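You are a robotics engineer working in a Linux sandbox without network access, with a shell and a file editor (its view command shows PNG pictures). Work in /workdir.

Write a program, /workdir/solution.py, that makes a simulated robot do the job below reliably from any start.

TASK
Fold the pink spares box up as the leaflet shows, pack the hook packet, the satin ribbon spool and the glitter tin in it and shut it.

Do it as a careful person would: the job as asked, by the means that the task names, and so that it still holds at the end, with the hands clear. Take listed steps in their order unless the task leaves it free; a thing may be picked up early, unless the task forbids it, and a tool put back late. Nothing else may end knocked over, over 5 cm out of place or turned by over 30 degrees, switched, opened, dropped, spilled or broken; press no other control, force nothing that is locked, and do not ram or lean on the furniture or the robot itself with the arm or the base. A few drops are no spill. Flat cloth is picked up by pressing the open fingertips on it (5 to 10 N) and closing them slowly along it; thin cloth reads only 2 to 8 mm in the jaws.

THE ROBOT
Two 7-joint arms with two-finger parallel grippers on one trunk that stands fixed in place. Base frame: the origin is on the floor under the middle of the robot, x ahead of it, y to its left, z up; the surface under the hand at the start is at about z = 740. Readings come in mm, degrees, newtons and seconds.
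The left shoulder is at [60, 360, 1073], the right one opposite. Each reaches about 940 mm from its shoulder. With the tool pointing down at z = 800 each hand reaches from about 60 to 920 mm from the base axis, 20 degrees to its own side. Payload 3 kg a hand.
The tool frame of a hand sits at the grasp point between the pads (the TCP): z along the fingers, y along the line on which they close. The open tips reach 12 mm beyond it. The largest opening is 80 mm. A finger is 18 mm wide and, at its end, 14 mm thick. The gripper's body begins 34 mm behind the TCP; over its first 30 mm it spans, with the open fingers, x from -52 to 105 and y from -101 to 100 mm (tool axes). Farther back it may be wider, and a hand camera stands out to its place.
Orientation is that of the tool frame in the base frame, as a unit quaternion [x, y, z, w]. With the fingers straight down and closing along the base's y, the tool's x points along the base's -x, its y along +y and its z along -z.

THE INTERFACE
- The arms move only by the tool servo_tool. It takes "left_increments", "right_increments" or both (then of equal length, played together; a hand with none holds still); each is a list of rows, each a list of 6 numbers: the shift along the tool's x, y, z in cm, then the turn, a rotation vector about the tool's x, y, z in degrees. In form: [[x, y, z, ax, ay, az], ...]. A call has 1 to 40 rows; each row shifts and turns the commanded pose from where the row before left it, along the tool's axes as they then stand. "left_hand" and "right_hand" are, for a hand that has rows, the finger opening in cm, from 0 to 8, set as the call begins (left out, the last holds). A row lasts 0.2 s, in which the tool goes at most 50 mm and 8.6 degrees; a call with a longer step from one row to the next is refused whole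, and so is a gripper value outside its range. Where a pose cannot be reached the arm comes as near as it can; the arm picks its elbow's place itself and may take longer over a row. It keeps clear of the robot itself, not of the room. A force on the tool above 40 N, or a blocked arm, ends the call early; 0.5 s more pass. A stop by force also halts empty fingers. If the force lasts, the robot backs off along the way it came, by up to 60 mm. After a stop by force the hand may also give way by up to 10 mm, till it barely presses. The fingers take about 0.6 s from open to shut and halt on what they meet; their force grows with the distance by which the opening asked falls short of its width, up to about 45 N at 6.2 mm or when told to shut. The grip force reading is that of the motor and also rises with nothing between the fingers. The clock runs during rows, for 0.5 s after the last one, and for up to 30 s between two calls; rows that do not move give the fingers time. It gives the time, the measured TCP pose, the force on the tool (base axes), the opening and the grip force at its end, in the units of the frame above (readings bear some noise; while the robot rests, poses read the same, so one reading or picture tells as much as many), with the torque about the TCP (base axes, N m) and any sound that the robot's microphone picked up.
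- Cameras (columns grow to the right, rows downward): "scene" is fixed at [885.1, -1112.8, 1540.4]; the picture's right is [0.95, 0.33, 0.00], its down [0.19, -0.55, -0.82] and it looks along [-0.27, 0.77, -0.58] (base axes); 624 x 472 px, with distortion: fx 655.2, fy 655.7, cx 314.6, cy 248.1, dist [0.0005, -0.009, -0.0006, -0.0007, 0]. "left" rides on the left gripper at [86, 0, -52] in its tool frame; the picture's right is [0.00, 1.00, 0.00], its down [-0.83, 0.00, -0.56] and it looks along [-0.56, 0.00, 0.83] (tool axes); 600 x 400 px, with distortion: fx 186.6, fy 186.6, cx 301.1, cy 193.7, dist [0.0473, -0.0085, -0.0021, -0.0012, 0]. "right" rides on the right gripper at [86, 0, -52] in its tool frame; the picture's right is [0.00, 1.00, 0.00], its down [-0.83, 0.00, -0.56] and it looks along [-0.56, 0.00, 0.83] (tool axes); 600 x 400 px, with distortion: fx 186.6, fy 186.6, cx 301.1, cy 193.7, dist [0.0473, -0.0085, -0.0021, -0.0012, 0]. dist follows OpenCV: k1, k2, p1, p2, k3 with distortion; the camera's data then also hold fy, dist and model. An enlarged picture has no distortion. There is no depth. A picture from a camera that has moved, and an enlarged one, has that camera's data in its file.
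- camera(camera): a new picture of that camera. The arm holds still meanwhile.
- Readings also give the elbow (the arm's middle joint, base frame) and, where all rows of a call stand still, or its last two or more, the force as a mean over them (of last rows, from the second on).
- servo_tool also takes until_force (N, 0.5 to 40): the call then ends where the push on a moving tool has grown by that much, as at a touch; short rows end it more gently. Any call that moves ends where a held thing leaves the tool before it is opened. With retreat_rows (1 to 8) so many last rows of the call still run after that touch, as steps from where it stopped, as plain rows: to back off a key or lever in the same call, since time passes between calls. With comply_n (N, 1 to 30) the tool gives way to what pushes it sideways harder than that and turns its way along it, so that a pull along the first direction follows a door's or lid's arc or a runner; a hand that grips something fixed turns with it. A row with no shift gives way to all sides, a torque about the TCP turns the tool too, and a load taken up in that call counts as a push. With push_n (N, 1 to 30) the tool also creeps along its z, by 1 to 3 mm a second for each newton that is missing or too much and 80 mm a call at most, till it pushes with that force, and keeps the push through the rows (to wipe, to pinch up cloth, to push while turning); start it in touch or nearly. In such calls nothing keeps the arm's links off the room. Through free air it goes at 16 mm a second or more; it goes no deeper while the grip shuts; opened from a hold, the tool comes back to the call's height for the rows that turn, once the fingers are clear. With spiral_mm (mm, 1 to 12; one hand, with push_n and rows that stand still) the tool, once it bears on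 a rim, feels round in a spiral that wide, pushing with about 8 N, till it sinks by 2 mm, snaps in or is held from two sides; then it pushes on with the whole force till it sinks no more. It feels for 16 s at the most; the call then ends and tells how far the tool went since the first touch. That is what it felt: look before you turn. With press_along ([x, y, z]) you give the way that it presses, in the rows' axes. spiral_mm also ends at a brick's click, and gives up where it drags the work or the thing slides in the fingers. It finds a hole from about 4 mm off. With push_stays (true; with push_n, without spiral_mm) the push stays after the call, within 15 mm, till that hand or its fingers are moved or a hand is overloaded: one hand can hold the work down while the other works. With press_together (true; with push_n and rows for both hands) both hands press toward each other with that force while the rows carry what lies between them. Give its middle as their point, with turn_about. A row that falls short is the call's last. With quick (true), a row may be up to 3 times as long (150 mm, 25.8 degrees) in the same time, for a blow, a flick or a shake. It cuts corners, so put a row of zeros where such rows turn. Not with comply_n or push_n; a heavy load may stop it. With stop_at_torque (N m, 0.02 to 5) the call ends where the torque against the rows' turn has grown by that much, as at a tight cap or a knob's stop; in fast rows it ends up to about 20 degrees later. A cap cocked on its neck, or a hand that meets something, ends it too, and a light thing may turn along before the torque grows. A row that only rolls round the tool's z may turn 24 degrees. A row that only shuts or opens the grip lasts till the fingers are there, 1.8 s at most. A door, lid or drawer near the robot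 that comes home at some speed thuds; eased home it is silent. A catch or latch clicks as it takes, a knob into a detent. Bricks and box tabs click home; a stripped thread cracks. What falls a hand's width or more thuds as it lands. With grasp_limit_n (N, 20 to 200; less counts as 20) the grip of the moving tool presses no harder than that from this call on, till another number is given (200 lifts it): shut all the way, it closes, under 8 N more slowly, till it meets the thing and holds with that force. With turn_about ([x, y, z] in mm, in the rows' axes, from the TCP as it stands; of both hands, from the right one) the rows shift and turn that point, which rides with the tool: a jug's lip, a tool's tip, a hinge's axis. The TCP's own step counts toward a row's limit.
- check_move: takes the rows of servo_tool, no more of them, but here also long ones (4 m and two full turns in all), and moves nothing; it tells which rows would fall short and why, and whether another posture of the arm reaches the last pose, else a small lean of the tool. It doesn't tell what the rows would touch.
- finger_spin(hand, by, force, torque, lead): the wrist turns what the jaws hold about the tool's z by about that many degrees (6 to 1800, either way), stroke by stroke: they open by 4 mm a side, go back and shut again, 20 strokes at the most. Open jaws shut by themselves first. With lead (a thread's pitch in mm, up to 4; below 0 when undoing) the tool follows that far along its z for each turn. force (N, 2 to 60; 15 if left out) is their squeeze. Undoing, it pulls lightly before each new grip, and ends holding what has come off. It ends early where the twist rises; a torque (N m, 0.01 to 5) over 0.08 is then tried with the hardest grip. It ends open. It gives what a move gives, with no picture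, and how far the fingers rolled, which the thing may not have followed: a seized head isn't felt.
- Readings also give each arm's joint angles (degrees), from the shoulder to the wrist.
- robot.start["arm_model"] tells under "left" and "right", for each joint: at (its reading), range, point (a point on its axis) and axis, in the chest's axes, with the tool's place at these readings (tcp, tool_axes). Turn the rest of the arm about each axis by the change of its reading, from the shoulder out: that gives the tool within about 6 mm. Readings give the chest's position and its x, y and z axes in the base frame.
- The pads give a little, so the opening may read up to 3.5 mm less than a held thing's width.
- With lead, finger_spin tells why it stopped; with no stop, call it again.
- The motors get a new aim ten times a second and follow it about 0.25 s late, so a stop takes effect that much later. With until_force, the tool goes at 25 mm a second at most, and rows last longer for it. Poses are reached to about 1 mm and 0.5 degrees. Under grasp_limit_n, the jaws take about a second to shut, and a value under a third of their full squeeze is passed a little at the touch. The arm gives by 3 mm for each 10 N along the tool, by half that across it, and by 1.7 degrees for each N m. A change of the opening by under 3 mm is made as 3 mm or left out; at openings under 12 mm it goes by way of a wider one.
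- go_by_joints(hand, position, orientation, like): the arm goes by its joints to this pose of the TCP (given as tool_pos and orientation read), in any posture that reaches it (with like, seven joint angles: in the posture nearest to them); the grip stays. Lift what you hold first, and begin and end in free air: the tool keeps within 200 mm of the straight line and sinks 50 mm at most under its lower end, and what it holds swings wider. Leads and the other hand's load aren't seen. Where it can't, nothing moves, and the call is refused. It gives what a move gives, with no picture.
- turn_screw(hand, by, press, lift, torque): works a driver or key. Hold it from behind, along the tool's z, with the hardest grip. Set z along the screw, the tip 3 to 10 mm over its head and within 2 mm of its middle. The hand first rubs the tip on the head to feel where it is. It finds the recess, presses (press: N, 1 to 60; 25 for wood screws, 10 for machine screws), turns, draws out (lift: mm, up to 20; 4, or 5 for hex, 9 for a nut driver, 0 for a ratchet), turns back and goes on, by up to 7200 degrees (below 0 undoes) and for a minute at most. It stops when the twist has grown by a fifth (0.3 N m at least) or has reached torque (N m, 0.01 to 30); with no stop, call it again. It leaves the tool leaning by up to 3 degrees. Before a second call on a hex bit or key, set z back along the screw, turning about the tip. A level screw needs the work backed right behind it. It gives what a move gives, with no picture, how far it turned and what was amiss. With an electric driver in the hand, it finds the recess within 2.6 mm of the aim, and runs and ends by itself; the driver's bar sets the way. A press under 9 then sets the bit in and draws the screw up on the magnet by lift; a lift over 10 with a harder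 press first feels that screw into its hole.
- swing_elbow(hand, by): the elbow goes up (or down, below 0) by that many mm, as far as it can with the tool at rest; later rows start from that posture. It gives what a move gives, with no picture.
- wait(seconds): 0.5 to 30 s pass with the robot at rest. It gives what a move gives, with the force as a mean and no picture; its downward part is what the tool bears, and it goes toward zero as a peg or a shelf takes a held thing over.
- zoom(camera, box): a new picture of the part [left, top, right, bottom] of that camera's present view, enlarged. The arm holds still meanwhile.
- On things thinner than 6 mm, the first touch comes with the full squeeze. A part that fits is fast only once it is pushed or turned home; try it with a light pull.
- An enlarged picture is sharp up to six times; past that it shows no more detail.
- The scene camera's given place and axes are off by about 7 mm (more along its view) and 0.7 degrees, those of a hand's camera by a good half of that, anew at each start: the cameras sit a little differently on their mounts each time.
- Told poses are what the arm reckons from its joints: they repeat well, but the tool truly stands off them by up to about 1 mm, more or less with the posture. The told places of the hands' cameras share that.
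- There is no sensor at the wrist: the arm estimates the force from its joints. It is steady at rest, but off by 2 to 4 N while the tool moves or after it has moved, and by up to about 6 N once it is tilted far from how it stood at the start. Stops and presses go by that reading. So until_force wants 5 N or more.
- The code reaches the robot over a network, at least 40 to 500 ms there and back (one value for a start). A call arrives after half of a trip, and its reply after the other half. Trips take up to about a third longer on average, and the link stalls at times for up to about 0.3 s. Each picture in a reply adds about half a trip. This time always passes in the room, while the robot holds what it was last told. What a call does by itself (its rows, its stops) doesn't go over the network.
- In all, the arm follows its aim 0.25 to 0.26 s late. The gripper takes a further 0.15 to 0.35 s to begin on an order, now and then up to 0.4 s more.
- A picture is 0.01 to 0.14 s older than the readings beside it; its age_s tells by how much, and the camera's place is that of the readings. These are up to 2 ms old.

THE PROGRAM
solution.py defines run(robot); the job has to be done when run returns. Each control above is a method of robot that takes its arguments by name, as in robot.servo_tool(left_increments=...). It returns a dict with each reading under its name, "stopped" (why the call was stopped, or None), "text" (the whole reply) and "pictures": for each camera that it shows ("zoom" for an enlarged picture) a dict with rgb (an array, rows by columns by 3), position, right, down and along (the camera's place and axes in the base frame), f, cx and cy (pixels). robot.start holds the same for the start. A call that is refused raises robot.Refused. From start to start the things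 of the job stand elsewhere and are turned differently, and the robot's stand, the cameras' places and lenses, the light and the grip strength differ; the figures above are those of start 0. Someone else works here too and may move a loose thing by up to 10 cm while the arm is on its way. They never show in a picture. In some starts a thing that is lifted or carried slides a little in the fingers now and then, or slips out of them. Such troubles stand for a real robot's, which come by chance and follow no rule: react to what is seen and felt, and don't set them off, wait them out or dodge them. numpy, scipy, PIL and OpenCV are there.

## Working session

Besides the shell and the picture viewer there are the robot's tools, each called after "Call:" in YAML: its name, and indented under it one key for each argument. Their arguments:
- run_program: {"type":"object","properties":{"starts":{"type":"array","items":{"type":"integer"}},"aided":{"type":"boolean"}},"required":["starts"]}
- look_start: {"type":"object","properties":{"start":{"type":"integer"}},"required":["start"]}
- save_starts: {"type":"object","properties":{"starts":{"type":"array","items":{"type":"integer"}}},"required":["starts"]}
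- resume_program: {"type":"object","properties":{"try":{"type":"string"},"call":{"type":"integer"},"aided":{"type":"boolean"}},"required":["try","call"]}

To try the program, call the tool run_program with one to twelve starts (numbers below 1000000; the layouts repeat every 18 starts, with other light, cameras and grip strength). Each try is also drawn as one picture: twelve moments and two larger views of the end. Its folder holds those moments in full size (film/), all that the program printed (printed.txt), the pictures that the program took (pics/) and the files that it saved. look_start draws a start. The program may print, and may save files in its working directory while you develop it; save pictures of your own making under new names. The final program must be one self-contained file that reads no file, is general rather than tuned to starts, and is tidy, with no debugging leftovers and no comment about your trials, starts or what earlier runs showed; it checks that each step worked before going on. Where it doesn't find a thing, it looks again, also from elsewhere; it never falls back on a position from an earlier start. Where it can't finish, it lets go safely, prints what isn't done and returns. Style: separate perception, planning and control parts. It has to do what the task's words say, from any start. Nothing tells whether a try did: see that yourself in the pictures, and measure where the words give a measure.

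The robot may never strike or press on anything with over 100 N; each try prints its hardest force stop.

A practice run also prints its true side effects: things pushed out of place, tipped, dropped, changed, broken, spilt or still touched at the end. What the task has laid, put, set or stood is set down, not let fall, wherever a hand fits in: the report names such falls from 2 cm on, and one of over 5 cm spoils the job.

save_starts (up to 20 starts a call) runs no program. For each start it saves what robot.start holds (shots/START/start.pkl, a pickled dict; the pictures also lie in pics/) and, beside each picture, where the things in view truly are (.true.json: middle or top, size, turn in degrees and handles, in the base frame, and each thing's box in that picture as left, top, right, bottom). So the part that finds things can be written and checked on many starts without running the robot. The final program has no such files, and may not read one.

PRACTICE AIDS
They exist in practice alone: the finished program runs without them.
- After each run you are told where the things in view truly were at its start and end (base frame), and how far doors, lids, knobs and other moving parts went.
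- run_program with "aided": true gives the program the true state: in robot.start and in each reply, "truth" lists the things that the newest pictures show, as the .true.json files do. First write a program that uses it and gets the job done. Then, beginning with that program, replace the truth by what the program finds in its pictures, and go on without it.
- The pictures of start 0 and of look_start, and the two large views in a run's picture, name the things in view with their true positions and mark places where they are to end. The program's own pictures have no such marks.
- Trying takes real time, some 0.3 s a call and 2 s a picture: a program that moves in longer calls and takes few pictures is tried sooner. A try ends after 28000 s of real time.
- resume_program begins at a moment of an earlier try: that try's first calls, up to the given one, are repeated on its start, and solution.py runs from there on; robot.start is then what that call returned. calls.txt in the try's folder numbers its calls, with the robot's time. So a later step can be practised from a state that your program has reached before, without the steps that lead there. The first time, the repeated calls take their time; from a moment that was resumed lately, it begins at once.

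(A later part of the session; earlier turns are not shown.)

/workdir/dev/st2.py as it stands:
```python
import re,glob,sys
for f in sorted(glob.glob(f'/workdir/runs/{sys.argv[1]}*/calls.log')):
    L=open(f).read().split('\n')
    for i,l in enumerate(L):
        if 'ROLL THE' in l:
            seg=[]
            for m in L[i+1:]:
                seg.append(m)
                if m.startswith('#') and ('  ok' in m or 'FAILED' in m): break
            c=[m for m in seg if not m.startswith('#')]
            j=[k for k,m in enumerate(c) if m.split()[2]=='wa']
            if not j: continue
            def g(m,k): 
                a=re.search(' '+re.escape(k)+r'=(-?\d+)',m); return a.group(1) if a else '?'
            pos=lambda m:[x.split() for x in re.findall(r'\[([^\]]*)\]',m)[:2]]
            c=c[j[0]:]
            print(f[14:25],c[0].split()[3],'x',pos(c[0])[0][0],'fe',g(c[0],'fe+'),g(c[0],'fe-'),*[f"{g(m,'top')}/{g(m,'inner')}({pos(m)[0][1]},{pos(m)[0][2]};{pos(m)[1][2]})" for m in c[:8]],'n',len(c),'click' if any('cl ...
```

Call:
run_program:
  starts: [20,23,19,31,36,39,43,45,46,53]
  aided: true

```text
start 20: the program ran to its end; ended at 1086 s after 563 calls; force stops 1, the hardest at 40 N; side effects: none; picture: runs/068_start20/film.png
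truly, at the start (base frame, mm): pink spares box middle [530.0, -121.0, 741.0], turned -152.0 degrees; hook packet middle [796.0, -201.0, 749.0], turned -86.0 degrees; pink spares box inside top [531.0, -122.0, 743.0], turned -152.0 degrees; satin ribbon spool middle [617.0, 54.0, 749.0], turned -31.0 degrees; glitter tin middle [904.0, -161.0, 749.0], turned -31.0 degrees; pink spares box inner wall middle [461.0, 12.0, 741.0], turned to -0.0 degrees (shut 90.0, open 0.0); pink spares box wall top middle [474.0, -13.0, 741.0], turned to -0.0 degrees (shut 90.0, open 0.0); pink spares box front wall middle [488.0, -39.0, 741.0], turned to -0.0 degrees (shut 90.0, open 0.0); pink spares box left front ear middle [587.0, 13.0, 741.0], turned to -0.0 degrees (shut 90.0, open 0.0); pink spares box right front ear middle [388.0, -90.0, 741.0], turned to -0.0 degrees (shut 90.0, open 0.0); pink spares box left side middle [630.0, -69.0, 741.0], turned to -0.0 degrees (shut 90.0, open 0.0); pink spares box right back ear middle [474.0, -254.0, 741.0], turned to 0.0 degrees (shut 90.0, open 0.0); pink spares box right side middle [431.0, -172.0, 741.0], turned to -0.0 degrees (shut 90.0, open 0.0); pink spares box right lid wing middle [525.0, -329.0, 741.0], turned to 0.0 degrees (shut 90.0, open 0.0); pink spares box back wall middle [573.0, -202.0, 741.0], turned to -0.0 degrees (shut 90.0, open 0.0); box leaflet middle [795.0, 101.0, 873.0], turned -45.0 degrees
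truly, at the end (base frame, mm): pink spares box middle [540.0, -70.0, 741.0], turned -153.0 degrees; pink spares box right lid wing middle [469.0, -111.0, 774.0], turned to 90.4 degrees (shut 90.0, open 0.0); pink spares box right side middle [462.0, -109.0, 767.0], turned to 89.2 degrees (shut 90.0, open 0.0); pink spares box lid middle [543.0, -76.0, 793.0], turned to 92.3 degrees (shut 90.0, open 0.0); pink spares box back wall middle [570.0, -130.0, 767.0], turned to 87.5 degrees (shut 90.0, open 0.0); pink spares box wall top middle [511.0, -13.0, 793.0], turned to 81.3 degrees (shut 90.0, open 0.0); pink spares box lid flap middle [515.0, -21.0, 772.0], turned to 87.4 degrees (shut 90.0, open 0.0); pink spares box inner wall middle [513.0, -17.0, 768.0], turned to 97.9 degrees (shut 90.0, open 0.0); pink spares box front wall middle [509.0, -10.0, 767.0], turned to 89.5 degrees (shut 90.0, open 0.0); orange reel cap middle [700.0, -439.0, 749.0], turned 45.0 degrees; pink spares box left lid wing middle [615.0, -36.0, 774.0], turned to 89.1 degrees (shut 90.0, open 0.0)
truly, parts that move: pink spares box inner wall turns from 90 (shut) to 0 (open) degrees: -0 at the start, -0 to 135.1 on the way, 97.9 at the end; pink spares box wall top turns from 90 (shut) to 0 (open) degrees: -0 at the start, -0 to 82.9 on the way, 81.3 at the end; pink spares box front wall turns from 90 (shut) to 0 (open) degrees: -0 at the start, -0.1 to 90.6 on the way, 89.5 at the end; pink spares box left front ear turns from 90 (shut) to 0 (open) degrees: -0 at the start, -52.4 to 145.7 on the way, 89.6 at the end; pink spares box right front ear turns from 90 (shut) to 0 (open) degrees: -0 at the start, -64.9 to 144.7 on the way, 89.6 at the end; pink spares box left side turns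 from 90 (shut) to 0 (open) degrees: -0 at the start, -0 to 155.4 on the way, 88.9 at the end; pink spares box right back ear turns from 90 (shut) to 0 (open) degrees: 0 at the start, -57.3 to 146.8 on the way, 89.5 at the end; pink spares box right side turns from 90 (shut) to 0 (open) degrees: -0 at the start, -0 to 156.8 on the way, 89.2 at the end

start 23: the program ran to its end; ended at 1262 s after 588 calls; force stops 1, the hardest at 40 N; side effects: none; picture: runs/068_start23/film.png
truly, at the start (base frame, mm): pink spares box middle [528.0, 190.0, 741.0], turned 77.0 degrees; hook packet middle [822.0, 362.0, 749.0], turned 4.0 degrees; pink spares box inside top [527.0, 191.0, 743.0], turned 77.0 degrees; satin ribbon spool middle [581.0, 377.0, 749.0], turned 13.0 degrees; glitter tin middle [690.0, 328.0, 749.0], turned -58.0 degrees; box leaflet middle [590.0, 534.0, 873.0], turned 0.0 degrees; pink spares box right back ear middle [463.0, 320.0, 741.0], turned to 0.0 degrees (shut 90.0, open 0.0); pink spares box right lid wing middle [372.0, 328.0, 741.0], turned to 0.0 degrees (shut 90.0, open 0.0); pink spares box left side middle [504.0, 81.0, 741.0], turned to -0.0 degrees (shut 90.0, open 0.0); pink spares box left front ear middle [594.0, 61.0, 741.0], turned to -0.0 degrees (shut 90.0, open 0.0); pink spares box right side middle [553.0, 300.0, 741.0], turned to -0.0 degrees (shut 90.0, open 0.0); pink spares box left back ear middle [414.0, 101.0, 741.0], turned to 0.0 degrees (shut 90.0, open 0.0); pink spares box front wall middle [618.0, 170.0, 741.0], turned to -0.0 degrees (shut 90.0, open 0.0); pink spares box wall top middle [646.0, 164.0, 741.0], turned to -0.0 degrees (shut 90.0, open 0.0); pink spares box inner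 wall middle [674.0, 158.0, 741.0], turned to -0.0 degrees (shut 90.0, open 0.0); pink spares box back wall middle [438.0, 210.0, 741.0], turned to -0.0 degrees (shut 90.0, open 0.0)
truly, at the end (base frame, mm): pink spares box middle [622.0, 130.0, 741.0], turned 78.0 degrees; box leaflet middle [590.0, 534.0, 873.0], turned 0.0 degrees; pink spares box back wall middle [556.0, 144.0, 767.0], turned to 87.5 degrees (shut 90.0, open 0.0); pink spares box right lid wing middle [635.0, 211.0, 774.0], turned to 90.4 degrees (shut 90.0, open 0.0); pink spares box lid middle [615.0, 131.0, 793.0], turned to 91.7 degrees (shut 90.0, open 0.0); pink spares box right side middle [640.0, 215.0, 767.0], turned to 89.2 degrees (shut 90.0, open 0.0); pink spares box wall top middle [684.0, 117.0, 793.0], turned to 74.8 degrees (shut 90.0, open 0.0); pink spares box left lid wing middle [602.0, 51.0, 774.0], turned to 90.8 degrees (shut 90.0, open 0.0); pink spares box lid flap middle [676.0, 119.0, 773.0], turned to 88.0 degrees (shut 90.0, open 0.0); pink spares box inner wall middle [681.0, 118.0, 769.0], turned to 104.1 degrees (shut 90.0, open 0.0); pink spares box left side middle [604.0, 45.0, 767.0], turned to 89.2 degrees (shut 90.0, open 0.0); pink spares box front wall middle [688.0, 116.0, 767.0], turned to 89.7 degrees (shut 90.0, open 0.0)
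truly, parts that move: pink spares box right back ear turns from 90 (shut) to 0 (open) degrees: 0 at the start, -57.5 to 143.2 on the way, 89.4 at the end; pink spares box right lid wing turns from 90 (shut) to 0 (open) degrees: 0 at the start, 0 to 154 on the way, 90.4 at the end; pink spares box left side turns from 90 (shut) to 0 (open) degrees: -0 at the start, -0 to 156.5 on the way, 89.2 at the end; pink spares box left front ear turns from 90 (shut) to 0 (open) degrees: -0 at the start, -56 to 146.7 on the way, 89.6 at the end; pink spares box right side turns from 90 (shut) to 0 (open) degrees: -0 at the start, -0 to 156.3 on the way, 89.2 at the end; pink spares box left back ear turns from 90 (shut) to 0 (open) degrees: 0 at the start, -63.9 to 146.7 on the way, 89.4 at the end; pink spares box front wall turns from 90 (shut) to 0 (open) degrees: -0 at the start, -0 to 90.6 on the way, 89.7 at the end; pink spares box wall top turns from 90 (shut) to 0 (open) degrees: -0 at the start, -0 to 80.9 on the way, 74.8 at the end

start 19: the program ran to its end; ended at 1101 s after 567 calls; force stops 4, the hardest at 40 N; side effects: none; picture: runs/068_start19/film.png
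truly, at the start (base frame, mm): pink spares box middle [542.0, 84.0, 741.0], turned 68.0 degrees; hook packet middle [822.0, 257.0, 749.0], turned 169.0 degrees; pink spares box inside top [540.0, 85.0, 743.0], turned 68.0 degrees; satin ribbon spool middle [524.0, 282.0, 749.0], turned 26.0 degrees; glitter tin middle [732.0, 210.0, 749.0], turned 6.0 degrees; box leaflet middle [590.0, 434.0, 873.0], turned 0.0 degrees; pink spares box right lid wing middle [410.0, 246.0, 741.0], turned to 0.0 degrees (shut 90.0, open 0.0); pink spares box left front ear middle [586.0, -54.0, 741.0], turned to -0.0 degrees (shut 90.0, open 0.0); pink spares box right back ear middle [498.0, 222.0, 741.0], turned to 0.0 degrees (shut 90.0, open 0.0); pink spares box front wall middle [627.0, 50.0, 741.0], turned to -0.0 degrees (shut 90.0, open 0.0); pink spares box wall top middle [654.0, 39.0, 741.0], turned to -0.0 degrees (shut 90.0, open 0.0); pink spares box left side middle [500.0, -20.0, 741.0], turned to -0.0 degrees (shut 90.0, open 0.0); pink spares box inner wall middle [680.0, 29.0, 741.0], turned to -0.0 degrees (shut 90.0, open 0.0); pink spares box lid middle [375.0, 151.0, 741.0], turned to -0.0 degrees (shut 90.0, open 0.0); pink spares box right side middle [583.0, 188.0, 741.0], turned to -0.0 degrees (shut 90.0, open 0.0); pink spares box lid flap middle [299.0, 182.0, 741.0], turned to -0.0 degrees (shut 90.0, open 0.0)
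truly, at the end (base frame, mm): pink spares box middle [609.0, 48.0, 741.0], turned 69.0 degrees; box leaflet middle [590.0, 434.0, 873.0], turned 0.0 degrees; pink spares box right lid wing middle [634.0, 126.0, 774.0], turned to 90.0 degrees (shut 90.0, open 0.0); pink spares box back wall middle [546.0, 72.0, 767.0], turned to 87.5 degrees (shut 90.0, open 0.0); pink spares box right side middle [640.0, 129.0, 767.0], turned to 89.2 degrees (shut 90.0, open 0.0); pink spares box lid middle [602.0, 50.0, 793.0], turned to 91.9 degrees (shut 90.0, open 0.0); pink spares box left lid wing middle [576.0, -28.0, 774.0], turned to 89.3 degrees (shut 90.0, open 0.0); pink spares box left back ear middle [529.0, 16.0, 767.0], turned to 89.6 degrees (shut 90.0, open 0.0); pink spares box left side middle [578.0, -34.0, 767.0], turned to 89.2 degrees (shut 90.0, open 0.0)
truly, parts that move: pink spares box right lid wing turns from 90 (shut) to 0 (open) degrees: 0 at the start, 0 to 155.3 on the way, 90 at the end; pink spares box left front ear turns from 90 (shut) to 0 (open) degrees: -0 at the start, -55.3 to 147.2 on the way, 89.6 at the end; pink spares box right back ear turns from 90 (shut) to 0 (open) degrees: 0 at the start, -57 to 143.7 on the way, 89.6 at the end; pink spares box front wall turns from 90 (shut) to 0 (open) degrees: -0 at the start, -0.2 to 90.5 on the way, 89.6 at the end; pink spares box wall top turns from 90 (shut) to 0 (open) degrees: -0 at the start, -0 to 81.9 on the way, 77.1 at the end; pink spares box left side turns from 90 (shut) to 0 (open) degrees: -0 at the start, -0 to 156.5 on the way, 89.2 at the end; pink spares box inner wall turns from 90 (shut) to 0 (open) degrees: -0 at the start, -0 to 142.4 on the way, 101.9 at the end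; pink spares box lid turns from 90 (shut) to 0 (open) degrees: -0 at the start, -0.3 to 91.9 on the way, 91.9 at the end

start 31: the program ran to its end; ended at 1138 s after 548 calls; force stops 2, the hardest at 40 N; side effects: none; picture: runs/068_start31/film.png
truly, at the start (base frame, mm): pink spares box middle [622.0, -192.0, 741.0], turned 51.0 degrees; hook packet middle [785.0, -81.0, 749.0], turned -70.0 degrees; pink spares box inside top [621.0, -191.0, 743.0], turned 51.0 degrees; satin ribbon spool middle [731.0, 1.0, 749.0], turned -166.0 degrees; glitter tin middle [866.0, -118.0, 749.0], turned 18.0 degrees; pink spares box left back ear middle [480.0, -220.0, 741.0], turned to 0.0 degrees (shut 90.0, open 0.0); pink spares box left side middle [551.0, -279.0, 741.0], turned to -0.0 degrees (shut 90.0, open 0.0); pink spares box left lid wing middle [417.0, -154.0, 741.0], turned to 0.0 degrees (shut 90.0, open 0.0); pink spares box right lid wing middle [546.0, 2.0, 741.0], turned to 0.0 degrees (shut 90.0, open 0.0); pink spares box left front ear middle [622.0, -337.0, 741.0], turned to -0.0 degrees (shut 90.0, open 0.0); pink spares box lid flap middle [420.0, -26.0, 741.0], turned to 0.0 degrees (shut 90.0, open 0.0); pink spares box back wall middle [551.0, -133.0, 741.0], turned to -0.0 degrees (shut 90.0, open 0.0); pink spares box lid middle [484.0, -78.0, 741.0], turned to -0.0 degrees (shut 90.0, open 0.0); pink spares box right back ear middle [622.0, -47.0, 741.0], turned to 0.0 degrees (shut 90.0, open 0.0); pink spares box front wall middle [693.0, -251.0, 741.0], turned to -0.0 degrees (shut 90.0, open 0.0); pink spares box wall top middle [716.0, -269.0, 741.0], turned to -0.0 degrees (shut 90.0, open 0.0)
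truly, at the end (base frame, mm): pink spares box middle [638.0, -157.0, 741.0], turned 70.0 degrees; pink spares box left lid wing middle [606.0, -233.0, 773.0], turned to 90.8 degrees (shut 90.0, open 0.0); pink spares box left side middle [609.0, -239.0, 767.0], turned to 89.3 degrees (shut 90.0, open 0.0); pink spares box lid middle [631.0, -155.0, 792.0], turned to 92.9 degrees (shut 90.0, open 0.0); pink spares box back wall middle [574.0, -134.0, 767.0], turned to 87.5 degrees (shut 90.0, open 0.0); pink spares box wall top middle [698.0, -178.0, 793.0], turned to 75.1 degrees (shut 90.0, open 0.0); pink spares box lid flap middle [690.0, -176.0, 770.0], turned to 86.8 degrees (shut 90.0, open 0.0); pink spares box inner wall middle [694.0, -177.0, 769.0], turned to 103.8 degrees (shut 90.0, open 0.0); pink spares box front wall middle [701.0, -179.0, 767.0], turned to 89.7 degrees (shut 90.0, open 0.0); pink spares box right lid wing middle [661.0, -78.0, 773.0], turned to 90.4 degrees (shut 90.0, open 0.0)
truly, parts that move: pink spares box left back ear turns from 90 (shut) to 0 (open) degrees: 0 at the start, -58.1 to 145.8 on the way, 89.7 at the end; pink spares box left side turns from 90 (shut) to 0 (open) degrees: -0 at the start, -0 to 156.2 on the way, 89.3 at the end; pink spares box left lid wing turns from 90 (shut) to 0 (open) degrees: 0 at the start, 0 to 156.7 on the way, 90.8 at the end; pink spares box right lid wing turns from 90 (shut) to 0 (open) degrees: 0 at the start, 0 to 155.8 on the way, 90.4 at the end; pink spares box left front ear turns from 90 (shut) to 0 (open) degrees: -0 at the start, -56.6 to 147.1 on the way, 89.6 at the end; pink spares box lid flap turns from 90 (shut) to 0 (open) degrees: 0 at the start, 0 to 106.5 on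 the way, 86.8 at the end; pink spares box back wall turns from 90 (shut) to 0 (open) degrees: -0 at the start, -2.3 to 87.7 on the way, 87.5 at the end; pink spares box lid turns from 90 (shut) to 0 (open) degrees: -0 at the start, -0.2 to 92.9 on the way, 92.9 at the end

start 36: the program ran to its end; ended at 1068 s after 534 calls; force stops 3, the hardest at 40 N; side effects: none; picture: runs/068_start36/film.png
truly, at the start (base frame, mm): pink spares box middle [589.0, -237.0, 741.0], turned 27.0 degrees; hook packet middle [780.0, -160.0, 749.0], turned -41.0 degrees; pink spares box inside top [588.0, -236.0, 743.0], turned 27.0 degrees; satin ribbon spool middle [588.0, 87.0, 749.0], turned -36.0 degrees; glitter tin middle [691.0, -58.0, 749.0], turned -53.0 degrees; pink spares box left front ear middle [530.0, -370.0, 741.0], turned to -0.0 degrees (shut 90.0, open 0.0); pink spares box wall top middle [643.0, -346.0, 741.0], turned to -0.0 degrees (shut 90.0, open 0.0); pink spares box front wall middle [630.0, -320.0, 741.0], turned to -0.0 degrees (shut 90.0, open 0.0); pink spares box inner wall middle [656.0, -371.0, 741.0], turned to -0.0 degrees (shut 90.0, open 0.0); orange reel cap middle [700.0, -439.0, 749.0], turned 45.0 degrees; pink spares box left side middle [489.0, -288.0, 741.0], turned to -0.0 degrees (shut 90.0, open 0.0); teal bobbin middle [742.0, -396.0, 746.0], turned 45.0 degrees; pink spares box right front ear middle [731.0, -270.0, 741.0], turned to -0.0 degrees (shut 90.0, open 0.0); box leaflet middle [763.0, 119.0, 873.0], turned -43.0 degrees; reel holder middle [792.0, -325.0, 783.0], turned -45.0 degrees; pink spares box right side middle [689.0, -187.0, 741.0], turned to -0.0 degrees (shut 90.0, open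 0.0)
truly, at the end (base frame, mm): pink spares box middle [561.0, -193.0, 741.0], turned 26.0 degrees; pink spares box inside top [560.0, -191.0, 743.0], turned 26.0 degrees; pink spares box left lid wing middle [486.0, -226.0, 774.0], turned to 89.4 degrees (shut 90.0, open 0.0); pink spares box left side middle [483.0, -231.0, 767.0], turned to 89.2 degrees (shut 90.0, open 0.0); pink spares box wall top middle [589.0, -250.0, 793.0], turned to 74.9 degrees (shut 90.0, open 0.0); pink spares box left front ear middle [538.0, -275.0, 767.0], turned to 89.6 degrees (shut 90.0, open 0.0); pink spares box lid middle [558.0, -186.0, 793.0], turned to 91.7 degrees (shut 90.0, open 0.0); pink spares box lid flap middle [586.0, -242.0, 773.0], turned to 87.9 degrees (shut 90.0, open 0.0); pink spares box left back ear middle [481.0, -162.0, 767.0], turned to 89.5 degrees (shut 90.0, open 0.0); pink spares box inner wall middle [588.0, -246.0, 769.0], turned to 104.0 degrees (shut 90.0, open 0.0); pink spares box front wall middle [591.0, -253.0, 767.0], turned to 89.7 degrees (shut 90.0, open 0.0); pink spares box back wall middle [531.0, -132.0, 767.0], turned to 87.4 degrees (shut 90.0, open 0.0); pink spares box right lid wing middle [633.0, -153.0, 774.0], turned to 90.3 degrees (shut 90.0, open 0.0); pink spares box right side middle [639.0, -154.0, 767.0], turned to 89.2 degrees (shut 90.0, open 0.0); orange reel cap middle [700.0, -439.0, 749.0], turned 45.0 degrees
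truly, parts that move: pink spares box left front ear turns from 90 (shut) to 0 (open) degrees: -0 at the start, -61.8 to 146.5 on the way, 89.6 at the end; pink spares box wall top turns from 90 (shut) to 0 (open) degrees: -0 at the start, -0 to 79.8 on the way, 74.9 at the end; pink spares box front wall turns from 90 (shut) to 0 (open) degrees: -0 at the start, -0.1 to 90.6 on the way, 89.7 at the end; pink spares box inner wall turns from 90 (shut) to 0 (open) degrees: -0 at the start, -0 to 137 on the way, 104 at the end; pink spares box left side turns from 90 (shut) to 0 (open) degrees: -0 at the start, -0 to 155.8 on the way, 89.2 at the end; pink spares box right front ear turns from 90 (shut) to 0 (open) degrees: -0 at the start, -55.8 to 146.5 on the way, 89.6 at the end; pink spares box right side turns from 90 (shut) to 0 (open) degrees: -0 at the start, -0 to 155.9 on the way, 89.2 at the end; pink spares box left back ear turns from 90 (shut) to 0 (open) degrees: 0 at the start, -53.9 to 146 on the way, 89.5 at the end

start 39: the program ran to its end; ended at 1120 s after 525 calls; force stops 2, the hardest at 40 N; side effects: none; picture: runs/068_start39/film.png
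truly, at the start (base frame, mm): pink spares box middle [546.0, -200.0, 741.0], turned 51.0 degrees; hook packet middle [607.0, -2.0, 749.0], turned 135.0 degrees; pink spares box inside top [545.0, -199.0, 743.0], turned 51.0 degrees; satin ribbon spool middle [805.0, -209.0, 749.0], turned -39.0 degrees; glitter tin middle [714.0, -92.0, 749.0], turned 47.0 degrees; pink spares box left side middle [476.0, -288.0, 741.0], turned to -0.0 degrees (shut 90.0, open 0.0); pink spares box left front ear middle [549.0, -345.0, 741.0], turned to -0.0 degrees (shut 90.0, open 0.0); pink spares box left back ear middle [405.0, -230.0, 741.0], turned to 0.0 degrees (shut 90.0, open 0.0); pink spares box right lid wing middle [467.0, -8.0, 741.0], turned to 0.0 degrees (shut 90.0, open 0.0); pink spares box front wall middle [618.0, -258.0, 741.0], turned to -0.0 degrees (shut 90.0, open 0.0); pink spares box right back ear middle [544.0, -55.0, 741.0], turned to 0.0 degrees (shut 90.0, open 0.0); pink spares box left lid wing middle [341.0, -165.0, 741.0], turned to 0.0 degrees (shut 90.0, open 0.0); pink spares box back wall middle [474.0, -143.0, 741.0], turned to -0.0 degrees (shut 90.0, open 0.0); pink spares box wall top middle [641.0, -276.0, 741.0], turned to -0.0 degrees (shut 90.0, open 0.0); pink spares box lid middle [406.0, -88.0, 741.0], turned to -0.0 degrees (shut 90.0, open 0.0); pink spares box lid flap middle [342.0, -37.0, 741.0], turned to 0.0 degrees (shut 90.0, open 0.0)
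truly, at the end (base frame, mm): pink spares box middle [541.0, -198.0, 741.0], turned 51.0 degrees; pink spares box inside top [540.0, -197.0, 743.0], turned 51.0 degrees; pink spares box left lid wing middle [487.0, -260.0, 774.0], turned to 89.7 degrees (shut 90.0, open 0.0); pink spares box left side middle [487.0, -266.0, 767.0], turned to 89.2 degrees (shut 90.0, open 0.0); pink spares box lid middle [536.0, -194.0, 793.0], turned to 92.3 degrees (shut 90.0, open 0.0); pink spares box wall top middle [591.0, -238.0, 793.0], turned to 78.6 degrees (shut 90.0, open 0.0); pink spares box lid flap middle [584.0, -233.0, 772.0], turned to 87.4 degrees (shut 90.0, open 0.0); pink spares box back wall middle [488.0, -156.0, 767.0], turned to 87.5 degrees (shut 90.0, open 0.0); pink spares box inner wall middle [588.0, -236.0, 769.0], turned to 100.5 degrees (shut 90.0, open 0.0); pink spares box front wall middle [593.0, -240.0, 767.0], turned to 89.6 degrees (shut 90.0, open 0.0); pink spares box right back ear middle [528.0, -113.0, 767.0], turned to 89.6 degrees (shut 90.0, open 0.0); pink spares box right front ear middle [627.0, -193.0, 767.0], turned to 89.6 degrees (shut 90.0, open 0.0); pink spares box right lid wing middle [589.0, -132.0, 774.0], turned to 90.4 degrees (shut 90.0, open 0.0); pink spares box right side middle [595.0, -130.0, 767.0], turned to 89.2 degrees (shut 90.0, open 0.0); orange reel cap middle [665.0, -474.0, 749.0], turned 45.0 degrees
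truly, parts that move: pink spares box left side turns from 90 (shut) to 0 (open) degrees: -0 at the start, -0 to 156.2 on the way, 89.2 at the end; pink spares box left front ear turns from 90 (shut) to 0 (open) degrees: -0 at the start, -55.4 to 147.3 on the way, 89.6 at the end; pink spares box left back ear turns from 90 (shut) to 0 (open) degrees: 0 at the start, -63.3 to 142.2 on the way, 89.6 at the end; pink spares box right lid wing turns from 90 (shut) to 0 (open) degrees: 0 at the start, 0 to 156.1 on the way, 90.4 at the end; pink spares box front wall turns from 90 (shut) to 0 (open) degrees: -0 at the start, -0.1 to 90.6 on the way, 89.6 at the end; pink spares box right back ear turns from 90 (shut) to 0 (open) degrees: 0 at the start, -53.9 to 141.7 on the way, 89.6 at the end; pink spares box left lid wing turns from 90 (shut) to 0 (open) degrees: 0 at the start, 0 to 154.2 on the way, 89.7 at the end; pink spares box back wall turns from 90 (shut) to 0 (open) degrees: -0 at the start, -3.9 to 90.4 on the way, 87.5 at the end

start 43: the program ran to its end; ended at 1171 s after 610 calls; force stops 7, the hardest at 40 N; side effects: none; picture: runs/068_start43/film.png
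truly, at the start (base frame, mm): pink spares box middle [673.0, -58.0, 741.0], turned 69.0 degrees; hook packet middle [886.0, -188.0, 749.0], turned -133.0 degrees; pink spares box inside top [671.0, -58.0, 743.0], turned 69.0 degrees; satin ribbon spool middle [686.0, 176.0, 749.0], turned 22.0 degrees; glitter tin middle [856.0, 55.0, 749.0], turned -77.0 degrees; pink spares box right back ear middle [628.0, 79.0, 741.0], turned to 0.0 degrees (shut 90.0, open 0.0); pink spares box right lid wing middle [539.0, 102.0, 741.0], turned to 0.0 degrees (shut 90.0, open 0.0); pink spares box right side middle [714.0, 46.0, 741.0], turned to -0.0 degrees (shut 90.0, open 0.0); box leaflet middle [936.0, 172.0, 873.0], turned -45.0 degrees; pink spares box lid middle [506.0, 6.0, 741.0], turned to 0.0 degrees (shut 90.0, open 0.0); pink spares box left back ear middle [547.0, -130.0, 741.0], turned to 0.0 degrees (shut 90.0, open 0.0); pink spares box back wall middle [587.0, -25.0, 741.0], turned to -0.0 degrees (shut 90.0, open 0.0); pink spares box left side middle [633.0, -163.0, 741.0], turned to -0.0 degrees (shut 90.0, open 0.0); pink spares box right front ear middle [800.0, 13.0, 741.0], turned to -0.0 degrees (shut 90.0, open 0.0); pink spares box lid flap middle [429.0, 36.0, 741.0], turned to 0.0 degrees (shut 90.0, open 0.0); pink spares box left lid wing middle [467.0, -87.0, 741.0], turned to 0.0 degrees (shut 90.0, open 0.0)
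truly, at the end (base frame, mm): pink spares box inside top [681.0, -55.0, 743.0], turned 66.0 degrees; pink spares box left lid wing middle [645.0, -129.0, 773.0], turned to 89.5 degrees (shut 90.0, open 0.0); pink spares box left side middle [647.0, -135.0, 767.0], turned to 89.3 degrees (shut 90.0, open 0.0)
truly, parts that move: pink spares box right back ear turns from 90 (shut) to 0 (open) degrees: 0 at the start, -56.3 to 146.5 on the way, 85.1 at the end; pink spares box right lid wing turns from 90 (shut) to 0 (open) degrees: 0 at the start, 0 to 155.9 on the way, 89.9 at the end; pink spares box right side turns from 90 (shut) to 0 (open) degrees: -0 at the start, -0 to 156 on the way, 89.1 at the end; pink spares box lid turns from 90 (shut) to 0 (open) degrees: 0 at the start, -0.5 to 92.8 on the way, 92.8 at the end; pink spares box left back ear turns from 90 (shut) to 0 (open) degrees: 0 at the start, -56 to 146.1 on the way, 89.5 at the end; pink spares box back wall turns from 90 (shut) to 0 (open) degrees: -0 at the start, -3.4 to 90.4 on the way, 87.5 at the end; pink spares box left side turns from 90 (shut) to 0 (open) degrees: -0 at the start, -0 to 156 on the way, 89.3 at the end; pink spares box right front ear turns from 90 (shut) to 0 (open) degrees: -0 at the start, -56.1 to 140.9 on the way, 89.6 at the end

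start 45: the program ran to its end; ended at 1059 s after 532 calls; force stops 3, the hardest at 40 N; side effects: none; picture: runs/068_start45/film.png
truly, at the start (base frame, mm): pink spares box middle [591.0, -152.0, 741.0], turned 17.0 degrees; hook packet middle [757.0, -5.0, 749.0], turned -58.0 degrees; pink spares box inside top [590.0, -151.0, 743.0], turned 17.0 degrees; satin ribbon spool middle [854.0, -123.0, 749.0], turned 97.0 degrees; glitter tin middle [707.0, 52.0, 749.0], turned 39.0 degrees; pink spares box left front ear middle [511.0, -274.0, 741.0], turned to -0.0 degrees (shut 90.0, open 0.0); pink spares box left side middle [484.0, -186.0, 741.0], turned to -0.0 degrees (shut 90.0, open 0.0); pink spares box lid flap middle [513.0, 97.0, 741.0], turned to -0.0 degrees (shut 90.0, open 0.0); pink spares box front wall middle [618.0, -241.0, 741.0], turned to -0.0 degrees (shut 90.0, open 0.0); pink spares box wall top middle [627.0, -268.0, 741.0], turned to -0.0 degrees (shut 90.0, open 0.0); pink spares box inner wall middle [635.0, -295.0, 741.0], turned to -0.0 degrees (shut 90.0, open 0.0); pink spares box lid middle [538.0, 19.0, 741.0], turned to -0.0 degrees (shut 90.0, open 0.0); pink spares box right lid wing middle [633.0, 52.0, 741.0], turned to 0.0 degrees (shut 90.0, open 0.0); pink spares box left back ear middle [457.0, -98.0, 741.0], turned to 0.0 degrees (shut 90.0, open 0.0); pink spares box left lid wing middle [440.0, -8.0, 741.0], turned to 0.0 degrees (shut 90.0, open 0.0); pink spares box back wall middle [563.0, -64.0, 741.0], turned to -0.0 degrees (shut 90.0, open 0.0)
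truly, at the end (base frame, mm): pink spares box middle [572.0, -150.0, 741.0], turned 16.0 degrees; pink spares box inside top [571.0, -148.0, 743.0], turned 16.0 degrees; pink spares box left front ear middle [535.0, -227.0, 767.0], turned to 89.6 degrees (shut 90.0, open 0.0); pink spares box wall top middle [590.0, -211.0, 793.0], turned to 79.1 degrees (shut 90.0, open 0.0); pink spares box left lid wing middle [492.0, -169.0, 773.0], turned to 88.9 degrees (shut 90.0, open 0.0); pink spares box left side middle [489.0, -174.0, 767.0], turned to 89.3 degrees (shut 90.0, open 0.0); pink spares box lid middle [570.0, -143.0, 792.0], turned to 92.6 degrees (shut 90.0, open 0.0); pink spares box lid flap middle [588.0, -203.0, 771.0], turned to 87.1 degrees (shut 90.0, open 0.0); pink spares box inner wall middle [589.0, -207.0, 769.0], turned to 99.9 degrees (shut 90.0, open 0.0); pink spares box front wall middle [591.0, -214.0, 767.0], turned to 89.5 degrees (shut 90.0, open 0.0); pink spares box left back ear middle [498.0, -105.0, 767.0], turned to 89.6 degrees (shut 90.0, open 0.0); pink spares box back wall middle [553.0, -85.0, 767.0], turned to 87.5 degrees (shut 90.0, open 0.0); pink spares box right lid wing middle [650.0, -123.0, 773.0], turned to 89.4 degrees (shut 90.0, open 0.0); pink spares box right side middle [655.0, -125.0, 767.0], turned to 89.3 degrees (shut 90.0, open 0.0)
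truly, parts that move: pink spares box left front ear turns from 90 (shut) to 0 (open) degrees: -0 at the start, -56 to 146.7 on the way, 89.6 at the end; pink spares box left side turns from 90 (shut) to 0 (open) degrees: -0 at the start, -0.1 to 156.1 on the way, 89.3 at the end; pink spares box lid flap turns from 90 (shut) to 0 (open) degrees: -0 at the start, -0 to 103.7 on the way, 87.1 at the end; pink spares box front wall turns from 90 (shut) to 0 (open) degrees: -0 at the start, -0.1 to 90.5 on the way, 89.5 at the end; pink spares box wall top turns from 90 (shut) to 0 (open) degrees: -0 at the start, -0 to 81.2 on the way, 79.1 at the end; pink spares box inner wall turns from 90 (shut) to 0 (open) degrees: -0 at the start, -0 to 139.5 on the way, 99.9 at the end; pink spares box lid turns from 90 (shut) to 0 (open) degrees: -0 at the start, -0.1 to 92.6 on the way, 92.6 at the end; pink spares box right lid wing turns from 90 (shut) to 0 (open) degrees: 0 at the start, 0 to 154 on the way, 89.4 at the end

start 46: the program ran to its end; ended at 1405 s after 638 calls; force stops 2, the hardest at 40 N; side effects: none; picture: runs/068_start46/film.png
truly, at the start (base frame, mm): pink spares box middle [592.0, -163.0, 741.0], turned 76.0 degrees; hook packet middle [810.0, -267.0, 749.0], turned 3.0 degrees; pink spares box inside top [591.0, -163.0, 743.0], turned 76.0 degrees; satin ribbon spool middle [715.0, -19.0, 749.0], turned 48.0 degrees; glitter tin middle [767.0, -81.0, 749.0], turned -78.0 degrees; pink spares box left side middle [565.0, -272.0, 741.0], turned to -0.0 degrees (shut 90.0, open 0.0); pink spares box left back ear middle [476.0, -249.0, 741.0], turned to 0.0 degrees (shut 90.0, open 0.0); pink spares box left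 front ear middle [655.0, -294.0, 741.0], turned to -0.0 degrees (shut 90.0, open 0.0); pink spares box back wall middle [503.0, -140.0, 741.0], turned to -0.0 degrees (shut 90.0, open 0.0); pink spares box left lid wing middle [391.0, -216.0, 741.0], turned to 0.0 degrees (shut 90.0, open 0.0); pink spares box front wall middle [682.0, -186.0, 741.0], turned to -0.0 degrees (shut 90.0, open 0.0); pink spares box wall top middle [710.0, -193.0, 741.0], turned to -0.0 degrees (shut 90.0, open 0.0); box leaflet middle [865.0, 31.0, 873.0], turned -45.0 degrees; pink spares box inner wall middle [737.0, -200.0, 741.0], turned to -0.0 degrees (shut 90.0, open 0.0); pink spares box lid middle [419.0, -119.0, 741.0], turned to -0.0 degrees (shut 90.0, open 0.0); pink spares box right side middle [620.0, -54.0, 741.0], turned to -0.0 degrees (shut 90.0, open 0.0)
truly, at the end (base frame, mm): pink spares box middle [627.0, -189.0, 742.0], turned 75.0 degrees; hook packet middle [810.0, -267.0, 749.0], turned 3.0 degrees; pink spares box inside top [626.0, -189.0, 743.0], turned 75.0 degrees; satin ribbon spool middle [715.0, -19.0, 749.0], turned 48.0 degrees; glitter tin middle [767.0, -81.0, 749.0], turned -78.0 degrees; pink spares box left lid wing middle [430.0, -221.0, 760.0], turned to 91.7 degrees (shut 90.0, open 0.0); pink spares box left back ear middle [548.0, -229.0, 768.0], turned to 84.4 degrees (shut 90.0, open 0.0); pink spares box left side middle [605.0, -273.0, 767.0], turned to 88.3 degrees (shut 90.0, open 0.0); pink spares box lid flap middle [384.0, -124.0, 759.0], turned to 57.8 degrees (shut 90.0, open 0.0); pink spares box lid middle [454.0, -143.0, 742.0], turned to 0.0 degrees (shut 90.0, open 0.0); pink spares box back wall middle [538.0, -165.0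, 742.0], turned to -0.1 degrees (shut 90.0, open 0.0); pink spares box right back ear middle [578.0, -115.0, 768.0], turned to 82.3 degrees (shut 90.0, open 0.0); pink spares box left front ear middle [675.0, -262.0, 768.0], turned to 86.0 degrees (shut 90.0, open 0.0); pink spares box inner wall middle [698.0, -208.0, 793.0], turned to 77.0 degrees (shut 90.0, open 0.0); pink spares box wall top middle [722.0, -214.0, 785.0], turned to 41.0 degrees (shut 90.0, open 0.0); pink spares box right lid wing middle [477.0, -46.0, 749.0], turned to 21.8 degrees (shut 90.0, open 0.0)
truly, parts that move: pink spares box left side turns from 90 (shut) to 0 (open) degrees: -0 at the start, -0 to 156.6 on the way, 88.3 at the end; pink spares box left back ear turns from 90 (shut) to 0 (open) degrees: 0 at the start, -64.3 to 146.2 on the way, 84.4 at the end; pink spares box left front ear turns from 90 (shut) to 0 (open) degrees: -0 at the start, -56.2 to 145.4 on the way, 86 at the end; pink spares box back wall turns from 90 (shut) to 0 (open) degrees: -0 at the start, -2.7 to 1.6 on the way, -0.1 at the end; pink spares box left lid wing turns from 90 (shut) to 0 (open) degrees: 0 at the start, 0 to 156.2 on the way, 91.7 at the end; pink spares box front wall turns from 90 (shut) to 0 (open) degrees: -0 at the start, -0.2 to 90.6 on the way, 51.4 at the end; pink spares box wall top turns from 90 (shut) to 0 (open) degrees: -0 at the start, -0 to 79.6 on the way, 41 at the end; pink spares box inner wall turns from 90 (shut) to 0 (open) degrees: -0 at the start, -0 to 138.8 on the way, 77 at the end
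unfinished could not fold the wing+ over

start 53: the program ran to its end; ended at 989 s after 517 calls; force stops 0; side effects: none; picture: runs/068_start53/film.png
truly, at the start (base frame, mm): pink spares box middle [614.0, -117.0, 741.0], turned 25.0 degrees; hook packet middle [867.0, -83.0, 749.0], turned -98.0 degrees; pink spares box inside top [614.0, -116.0, 743.0], turned 25.0 degrees; satin ribbon spool middle [664.0, 166.0, 749.0], turned -25.0 degrees; glitter tin middle [777.0, 10.0, 749.0], turned -103.0 degrees; pink spares box lid flap middle [503.0, 119.0, 741.0], turned to 0.0 degrees (shut 90.0, open 0.0); pink spares box left side middle [513.0, -165.0, 741.0], turned to -0.0 degrees (shut 90.0, open 0.0); pink spares box left front ear middle [552.0, -249.0, 741.0], turned to -0.0 degrees (shut 90.0, open 0.0); pink spares box left back ear middle [474.0, -82.0, 741.0], turned to 0.0 degrees (shut 90.0, open 0.0); pink spares box lid middle [538.0, 45.0, 741.0], turned to -0.0 degrees (shut 90.0, open 0.0); pink spares box right lid wing middle [628.0, 91.0, 741.0], turned to 0.0 degrees (shut 90.0, open 0.0); pink spares box front wall middle [654.0, -201.0, 741.0], turned to -0.0 degrees (shut 90.0, open 0.0); pink spares box wall top middle [666.0, -227.0, 741.0], turned to -0.0 degrees (shut 90.0, open 0.0); pink spares box left lid wing middle [445.0, 5.0, 741.0], turned to 0.0 degrees (shut 90.0, open 0.0); pink spares box back wall middle [575.0, -34.0, 741.0], turned to -0.0 degrees (shut 90.0, open 0.0); pink spares box inner wall middle [678.0, -253.0, 741.0], turned to -0.0 degrees (shut 90.0, open 0.0)
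truly, at the end (base frame, mm): pink spares box middle [603.0, -117.0, 741.0], turned 22.0 degrees; pink spares box inside top [602.0, -116.0, 743.0], turned 22.0 degrees; pink spares box left lid wing middle [526.0, -145.0, 774.0], turned to 89.8 degrees (shut 90.0, open 0.0); pink spares box left front ear middle [574.0, -198.0, 767.0], turned to 89.6 degrees (shut 90.0, open 0.0); pink spares box left side middle [523.0, -150.0, 767.0], turned to 89.2 degrees (shut 90.0, open 0.0); pink spares box wall top middle [627.0, -176.0, 793.0], turned to 77.8 degrees (shut 90.0, open 0.0); pink spares box lid middle [600.0, -111.0, 793.0], turned to 92.3 degrees (shut 90.0, open 0.0); pink spares box lid flap middle [624.0, -168.0, 772.0], turned to 87.3 degrees (shut 90.0, open 0.0); pink spares box inner wall middle [626.0, -173.0, 769.0], turned to 101.2 degrees (shut 90.0, open 0.0); pink spares box front wall middle [629.0, -179.0, 767.0], turned to 89.6 degrees (shut 90.0, open 0.0); pink spares box left back ear middle [525.0, -81.0, 767.0], turned to 89.6 degrees (shut 90.0, open 0.0); pink spares box back wall middle [577.0, -55.0, 767.0], turned to 87.5 degrees (shut 90.0, open 0.0)
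truly, parts that move: pink spares box lid flap turns from 90 (shut) to 0 (open) degrees: 0 at the start, 0 to 108.2 on the way, 87.3 at the end; pink spares box left side turns from 90 (shut) to 0 (open) degrees: -0 at the start, -0.1 to 156.3 on the way, 89.2 at the end; pink spares box left front ear turns from 90 (shut) to 0 (open) degrees: -0 at the start, -57.5 to 147.6 on the way, 89.6 at the end; pink spares box left back ear turns from 90 (shut) to 0 (open) degrees: 0 at the start, -57.1 to 145.4 on the way, 89.6 at the end; pink spares box lid turns from 90 (shut) to 0 (open) degrees: -0 at the start, -0.1 to 92.3 on the way, 92.3 at the end; pink spares box right lid wing turns from 90 (shut) to 0 (open) degrees: 0 at the start, 0 to 154.4 on the way, 89.9 at the end; pink spares box front wall turns from 90 (shut) to 0 (open) degrees: -0 at the start, -0.2 to 90.5 on the way, 89.6 at the end; pink spares box wall top turns from 90 (shut) to 0 (open) degrees: -0 at the start, -0 to 79.9 on the way, 77.8 at the end
```

```bash
cd /workdir; cat runs/068_start46/log.txt | sed -n '/LIFT THE FRONT/,$p' | cut -c1-175; echo; grep -v "see\|  ok" runs/068_start43/log.txt | cut -c1-150
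```

```text
#188 430s LIFT THE FRONT WALL
#198 453s   ok r cost 1 hold [45 104] [10 -0 -2]
#200 453s   see lr moved 3 off 2.2 sup 0.70 front 22/24 be+ -21/-29
#200 453s ROLL THE INNER WALL IN
#223 500s ! r heard:click, click
#225 503s   ok r cost 4 hold [45 104] [10 -0 -2]
#227 503s   see lr moved 2 off 1.5 sup 0.76 front 90/90 top 82/78 inner 97/101 be+ -22/-29
#227 503s TURN THE BACK EAR+ IN
#249 560s   ok r cost 1 hold [-45 210] [0 10 -3]
#251 560s   see lr moved 6 off 2.0 sup 0.75 be+ 83/83
#251 560s TURN THE BACK EAR- IN
#269 611s   ok r cost 0 hold [42 212] [7 7 -3]
#271 611s   see lr moved 2 off 0.8 sup 0.78 be- 86/85
#271 611s MOVE [-40 0] 0 5s
#282 639s   ok r cost 0
#283 639s PRISE UP THE WING+
#302 681s   ok l cost 6 hold [-42 189] [4 7 6]
#304 681s   see lr moved 2 off 1.7 sup 0.89 w+ 22/22
#304 681s MOVE [85 0] 0 11s
#316 720s   ok r cost 0
#317 720s PRISE UP THE WING-
#337 764s   ok r cost 2 hold [41 149] [-7 -4 5]
#339 764s   see lr moved 2 off 0.5 sup 0.86 w- 21/21 inner 97/105
#339 764s MOVE [-60 -60] 0 12s
#353 807s   ok r cost 0
#354 807s PRISE UP THE FLAP
#375 854s   ok r cost 5 hold [41 149] [7 -7 -3]
#377 854s   see lr moved 7 off 0.6 sup 0.86 flap 22/22 inner 97/77
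#377 854s FOLD THE FLAP OVER
#397 906s   ok l cost 1 hold [-44 171] [0 9 5]
#399 906s   see lr moved 1 off 1.5 sup 0.83 flap 59/58 inner 97/77
#399 906s FOLD THE WING- OVER
#415 941s   see r moved 20 off 21.0 sup 0.71 inner 97/77
#425 960s   REVIEW off 0.3 sup 0.73
#425 960s FOLD THE WING- OVER
#437 984s   see r moved 19 off 19.2 sup 0.69 inner 97/77 flap 76/58
#439 990s FOLD THE WING- OVER
#443 996s   see l moved 21 off 2.4 sup 0.90 inner 97/77
#451 1011s   REVIEW off 0.6 sup 0.74
#465 1050s   ok r cost 4 hold [38 152] [8 -5 -3]
#467 1050s   see lr moved 0 off 1.0 sup 0.90 w- 93/92 inner 97/77
#467 1050s FOLD THE WING+ OVER
#484 1086s   see l moved 21 off 22.1 sup 0.72 inner 97/77
#497 1114s   REVIEW off 0.8 sup 0.76
#497 1114s FOLD THE WING+ OVER
#506 1131s   see l moved 21 off 22.0 sup 0.72 inner 97/77 flap 73/58
#519 1160s   REVIEW off 0.6 sup 0.75
#519 1160s FOLD THE WING+ OVER
#528 1179s   see l moved 22 off 22.6 sup 0.71 inner 97/77
#541 1206s   REVIEW off 0.6 sup 0.75
#541 1206s FOLD THE WING+ OVER
#550 1225s   see l moved 21 off 22.1 sup 0.72 inner 97/77 flap 72/58
#563 1253s   REVIEW off 0.3 sup 0.75
#563 1253s FOLD THE WING+ OVER
#572 1271s   see l moved 21 off 21.8 sup 0.71 inner 97/77
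#587 1301s   REVIEW off 0.8 sup 0.72
#587 1301s FOLD THE WING+ OVER
#596 1319s   see l moved 20 off 20.7 sup 0.71 inner 97/77 flap 74/58
#600 1328s ! r stopped in row 2 (right hand): F at 40 N 
#601 1330s FOLD THE WING+ OVER
#604 1336s   see r moved 21 off 0.9 sup 0.80 inner 97/77
#615 1356s   REVIEW off 0.5 sup 0.75
#624 1373s   see l moved 22 off 22.5 sup 0.73 inner 97/77 flap 78/58
#637 1402s   REVIEW off 0.6 sup 0.73
#637 1402s UNFINISHED could not fold the wing+ over
#638 1405s end real 2227

#14 8s room 8 off 0.6 [673 -58 69] h[-1 -1] s[1 -2] g[-1 -1] 3
#42 67s room 16 off 0.3 [673 -58 69] h[-1 -1] s[1 1] g[-1 -1] 3
#42 67s PRISE UP THE SIDE+
#63 118s PRISE UP THE SIDE-
#90 166s FOLD THE SIDE- OVER
#101 188s FOLD THE SIDE+ OVER
#123 232s TURN THE FRONT EAR+ IN
#145 280s TURN THE FRONT EAR- IN
#149 289s ! r stopped in row 2 (right hand): F at 40 N 
#172 335s FOLD THE INNER WALL OVER
#189 367s ! r stopped in row 5 (left hand): F at 40 N 
#192 371s ! r stopped in row 6 (left hand): F at 40 N 
#195 375s   FAILED r cost 1 hold [45 104] [10 -0 -2]
#207 392s   REVIEW off 1.0 sup 0.94 inner 0/nan top 0/1 front 1/1
#207 392s FOLD THE INNER WALL OVER
#227 440s LIFT THE FRONT WALL
#241 463s ROLL THE INNER WALL IN
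#258 494s ! r stopped in row 2 (right hand): the held thing left the tool; the commanded pose is now the measured one
#259 495s ! r stopped in row 2 (right hand): the held thing left the tool; the commanded pose is now the measured one
#269 513s ! r stopped in row 2 (right hand): F at 40 N 
#274 523s ! r heard:click, click
#278 526s TURN THE BACK EAR+ IN
#282 534s ! l stopped in row 2 (left hand): F at 40 N 
#306 585s TURN THE BACK EAR- IN
#332 640s PRISE UP THE WING+
#358 684s MOVE [40 0] 0 2s
#371 709s PRISE UP THE WING-
#392 749s MOVE [-28 -28] 0 6s
#406 779s PRISE UP THE FLAP
#430 821s FOLD THE FLAP OVER
#441 846s FOLD THE WING- OVER
#461 888s FOLD THE WING+ OVER
#465 895s ! l stopped in row 2 (left hand): F at 40 N 
#486 934s LIFT THE BACK WALL
#490 944s ! r stopped in row 2 (right hand): F at 40 N 
#512 982s STAND THE BACK WALL UP
#535 1030s PICK hook packet
#537 1038s   spot hook True [886 -187] [886 -188 749]
#542 1046s    ('right', (0, -35)) cost 7 58.9
#551 1061s   in box hook [-11 30] [-10 30 12]
#551 1061s PICK satin ribbon spool
#553 1069s   spot sati True [688 176] [686 176 749]
#558 1078s    ('left', (0, 0)) cost 1 48.3
#570 1098s   in box sati [-16 -18] [-17 -22 12]
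#570 1098s PICK glitter tin
#574 1105s   spot glit True [856 55] [856 55 749]
#578 1112s    ('left', (0, -28)) cost 4 39.5
#585 1120s   in box glit [43 1] [44 1 12]
#585 1120s SHUT THE LID
#607 1162s DONE back=88 be-=90 flap=87 front=90 fe+=90 fe-=90 inner=95 lid=93 s-=89 top=84 w-=90
#610 1171s end real 2036
```

```bash
cd /workdir; export OMP_NUM_THREADS=1; python3 dev/st2.py '068' | cut -c1-14,150-220; for s in 20 23 19 31 36 39 45 53; do echo == $s; grep -v "see\|  ok\|spot .* True\|in box\|room\|PICK\|('\|row 2 (.*hand): F at 40" runs/068_start$s/log.txt | grep -v "s [A-Z][A-Z]* [A-Z]" | cut -c1-150; done
```

```text
068_start19 r 9/120(-64,24;10) n 14 click
068_start20 r 56/121(-64,32;19) n 16 click
068_start23 r 121(-65,31;14) n 14 click
068_start31 r 120(-63,23;13) n 12 click
068_start36 r 121(-63,23;16) n 12 click
068_start39 r 121(-64,26;8) n 13 click
068_start43 r 122(-64,30;1) n 23 click
068_start45 r /120(-64,23;16) n 12 click
068_start46 r 120(-65,24;13) n 13 click
068_start53 r 121(-63,27;10) n 13 click
== 20
#217 431s ! l stopped in row 2 (left hand): the held thing left the tool; the commanded pose is now the measured one
#228 448s ! l heard:click, click
#261 500s   REVIEW off 1.0 sup 0.95
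#305 599s MOVE [-40 0] 0 4s
#561 1080s DONE back=88 flap=87 front=90 fe+=90 fe-=90 inner=98 lid=92 s+=89 top=81 w+=90 w-=89
#563 1086s end real 1889
== 23
#228 482s ! r stopped in row 2 (right hand): the held thing left the tool; the commanded pose is now the measured one
#235 494s ! r heard:click, click
#343 735s MOVE [-0 -85] 0 13s
#364 789s   NO WAY right [262 11] [7 -30 1 146 1 64 90] [88 41 -25 93 16 50 -18] [23 34 3 122 7 63 7]
#366 793s MOVE [-28 -28] 0 6s
#586 1253s DONE be-=89 flap=88 front=90 fe+=90 fe-=90 inner=104 lid=92 s-=89 top=75 w+=90 w-=91
#588 1262s end real 2044
== 19
#239 452s ! r heard:click, click
#348 663s MOVE [-0 -85] 0 16s
#397 767s   NO WAY left [25 40] [48 -10 -27 169 -24 10 -158] [8 -30 0 146 0 64 -158] [19 41 25 121 4 16 -79]
#563 1092s DONE be-=90 flap=88 front=90 fe+=90 fe-=90 inner=102 lid=92 s-=89 top=77 w+=90 w-=89
#567 1101s end real 1873
== 31
#216 458s ! r heard:click, click
#293 618s MOVE [40 0] 0 2s
#513 1060s MOVE [0 0] 20 6s
#544 1125s DONE back=88 flap=87 front=90 fe+=90 fe-=90 inner=104 lid=93 s+=89 top=75 w+=90 w-=91
#548 1138s end real 1933
== 36
#70 142s go_by_joints REFUSED it found no way there; nothing moved
#163 345s ! l stopped in row 3 (left hand): F at 40 N 
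#218 443s ! r heard:click, click
#397 802s   spot glit False
#497 998s MOVE [0 40] 0 3s
#528 1054s DONE flap=88 front=90 fe+=90 fe-=90 inner=104 lid=92 s+=89 s-=89 top=75 w+=90 w-=89
#534 1068s end real 1878
== 39
#216 463s ! r stopped in row 2 (right hand): the held thing left the tool; the commanded pose is now the measured one
#223 474s ! r heard:click, click
#520 1108s DONE back=88 be-=90 flap=87 front=90 fe+=90 fe-=90 inner=100 lid=92 s-=89 top=79 w-=90
#525 1119s end real 1933
== 45
#219 443s ! r heard:click, click
#526 1044s DONE back=88 flap=87 front=90 fe+=90 fe-=90 inner=100 lid=93 s-=89 top=79 w+=89 w-=89
#532 1059s end real 1837
== 53
#206 401s ! r stopped in row 2 (right hand): the held thing left the tool; the commanded pose is now the measured one
#214 412s ! r heard:click, click
#512 978s DONE back=88 flap=87 front=90 fe+=90 fe-=90 inner=101 lid=92 s+=89 top=78 w+=90 w-=90
#517 989s end real 1789
```

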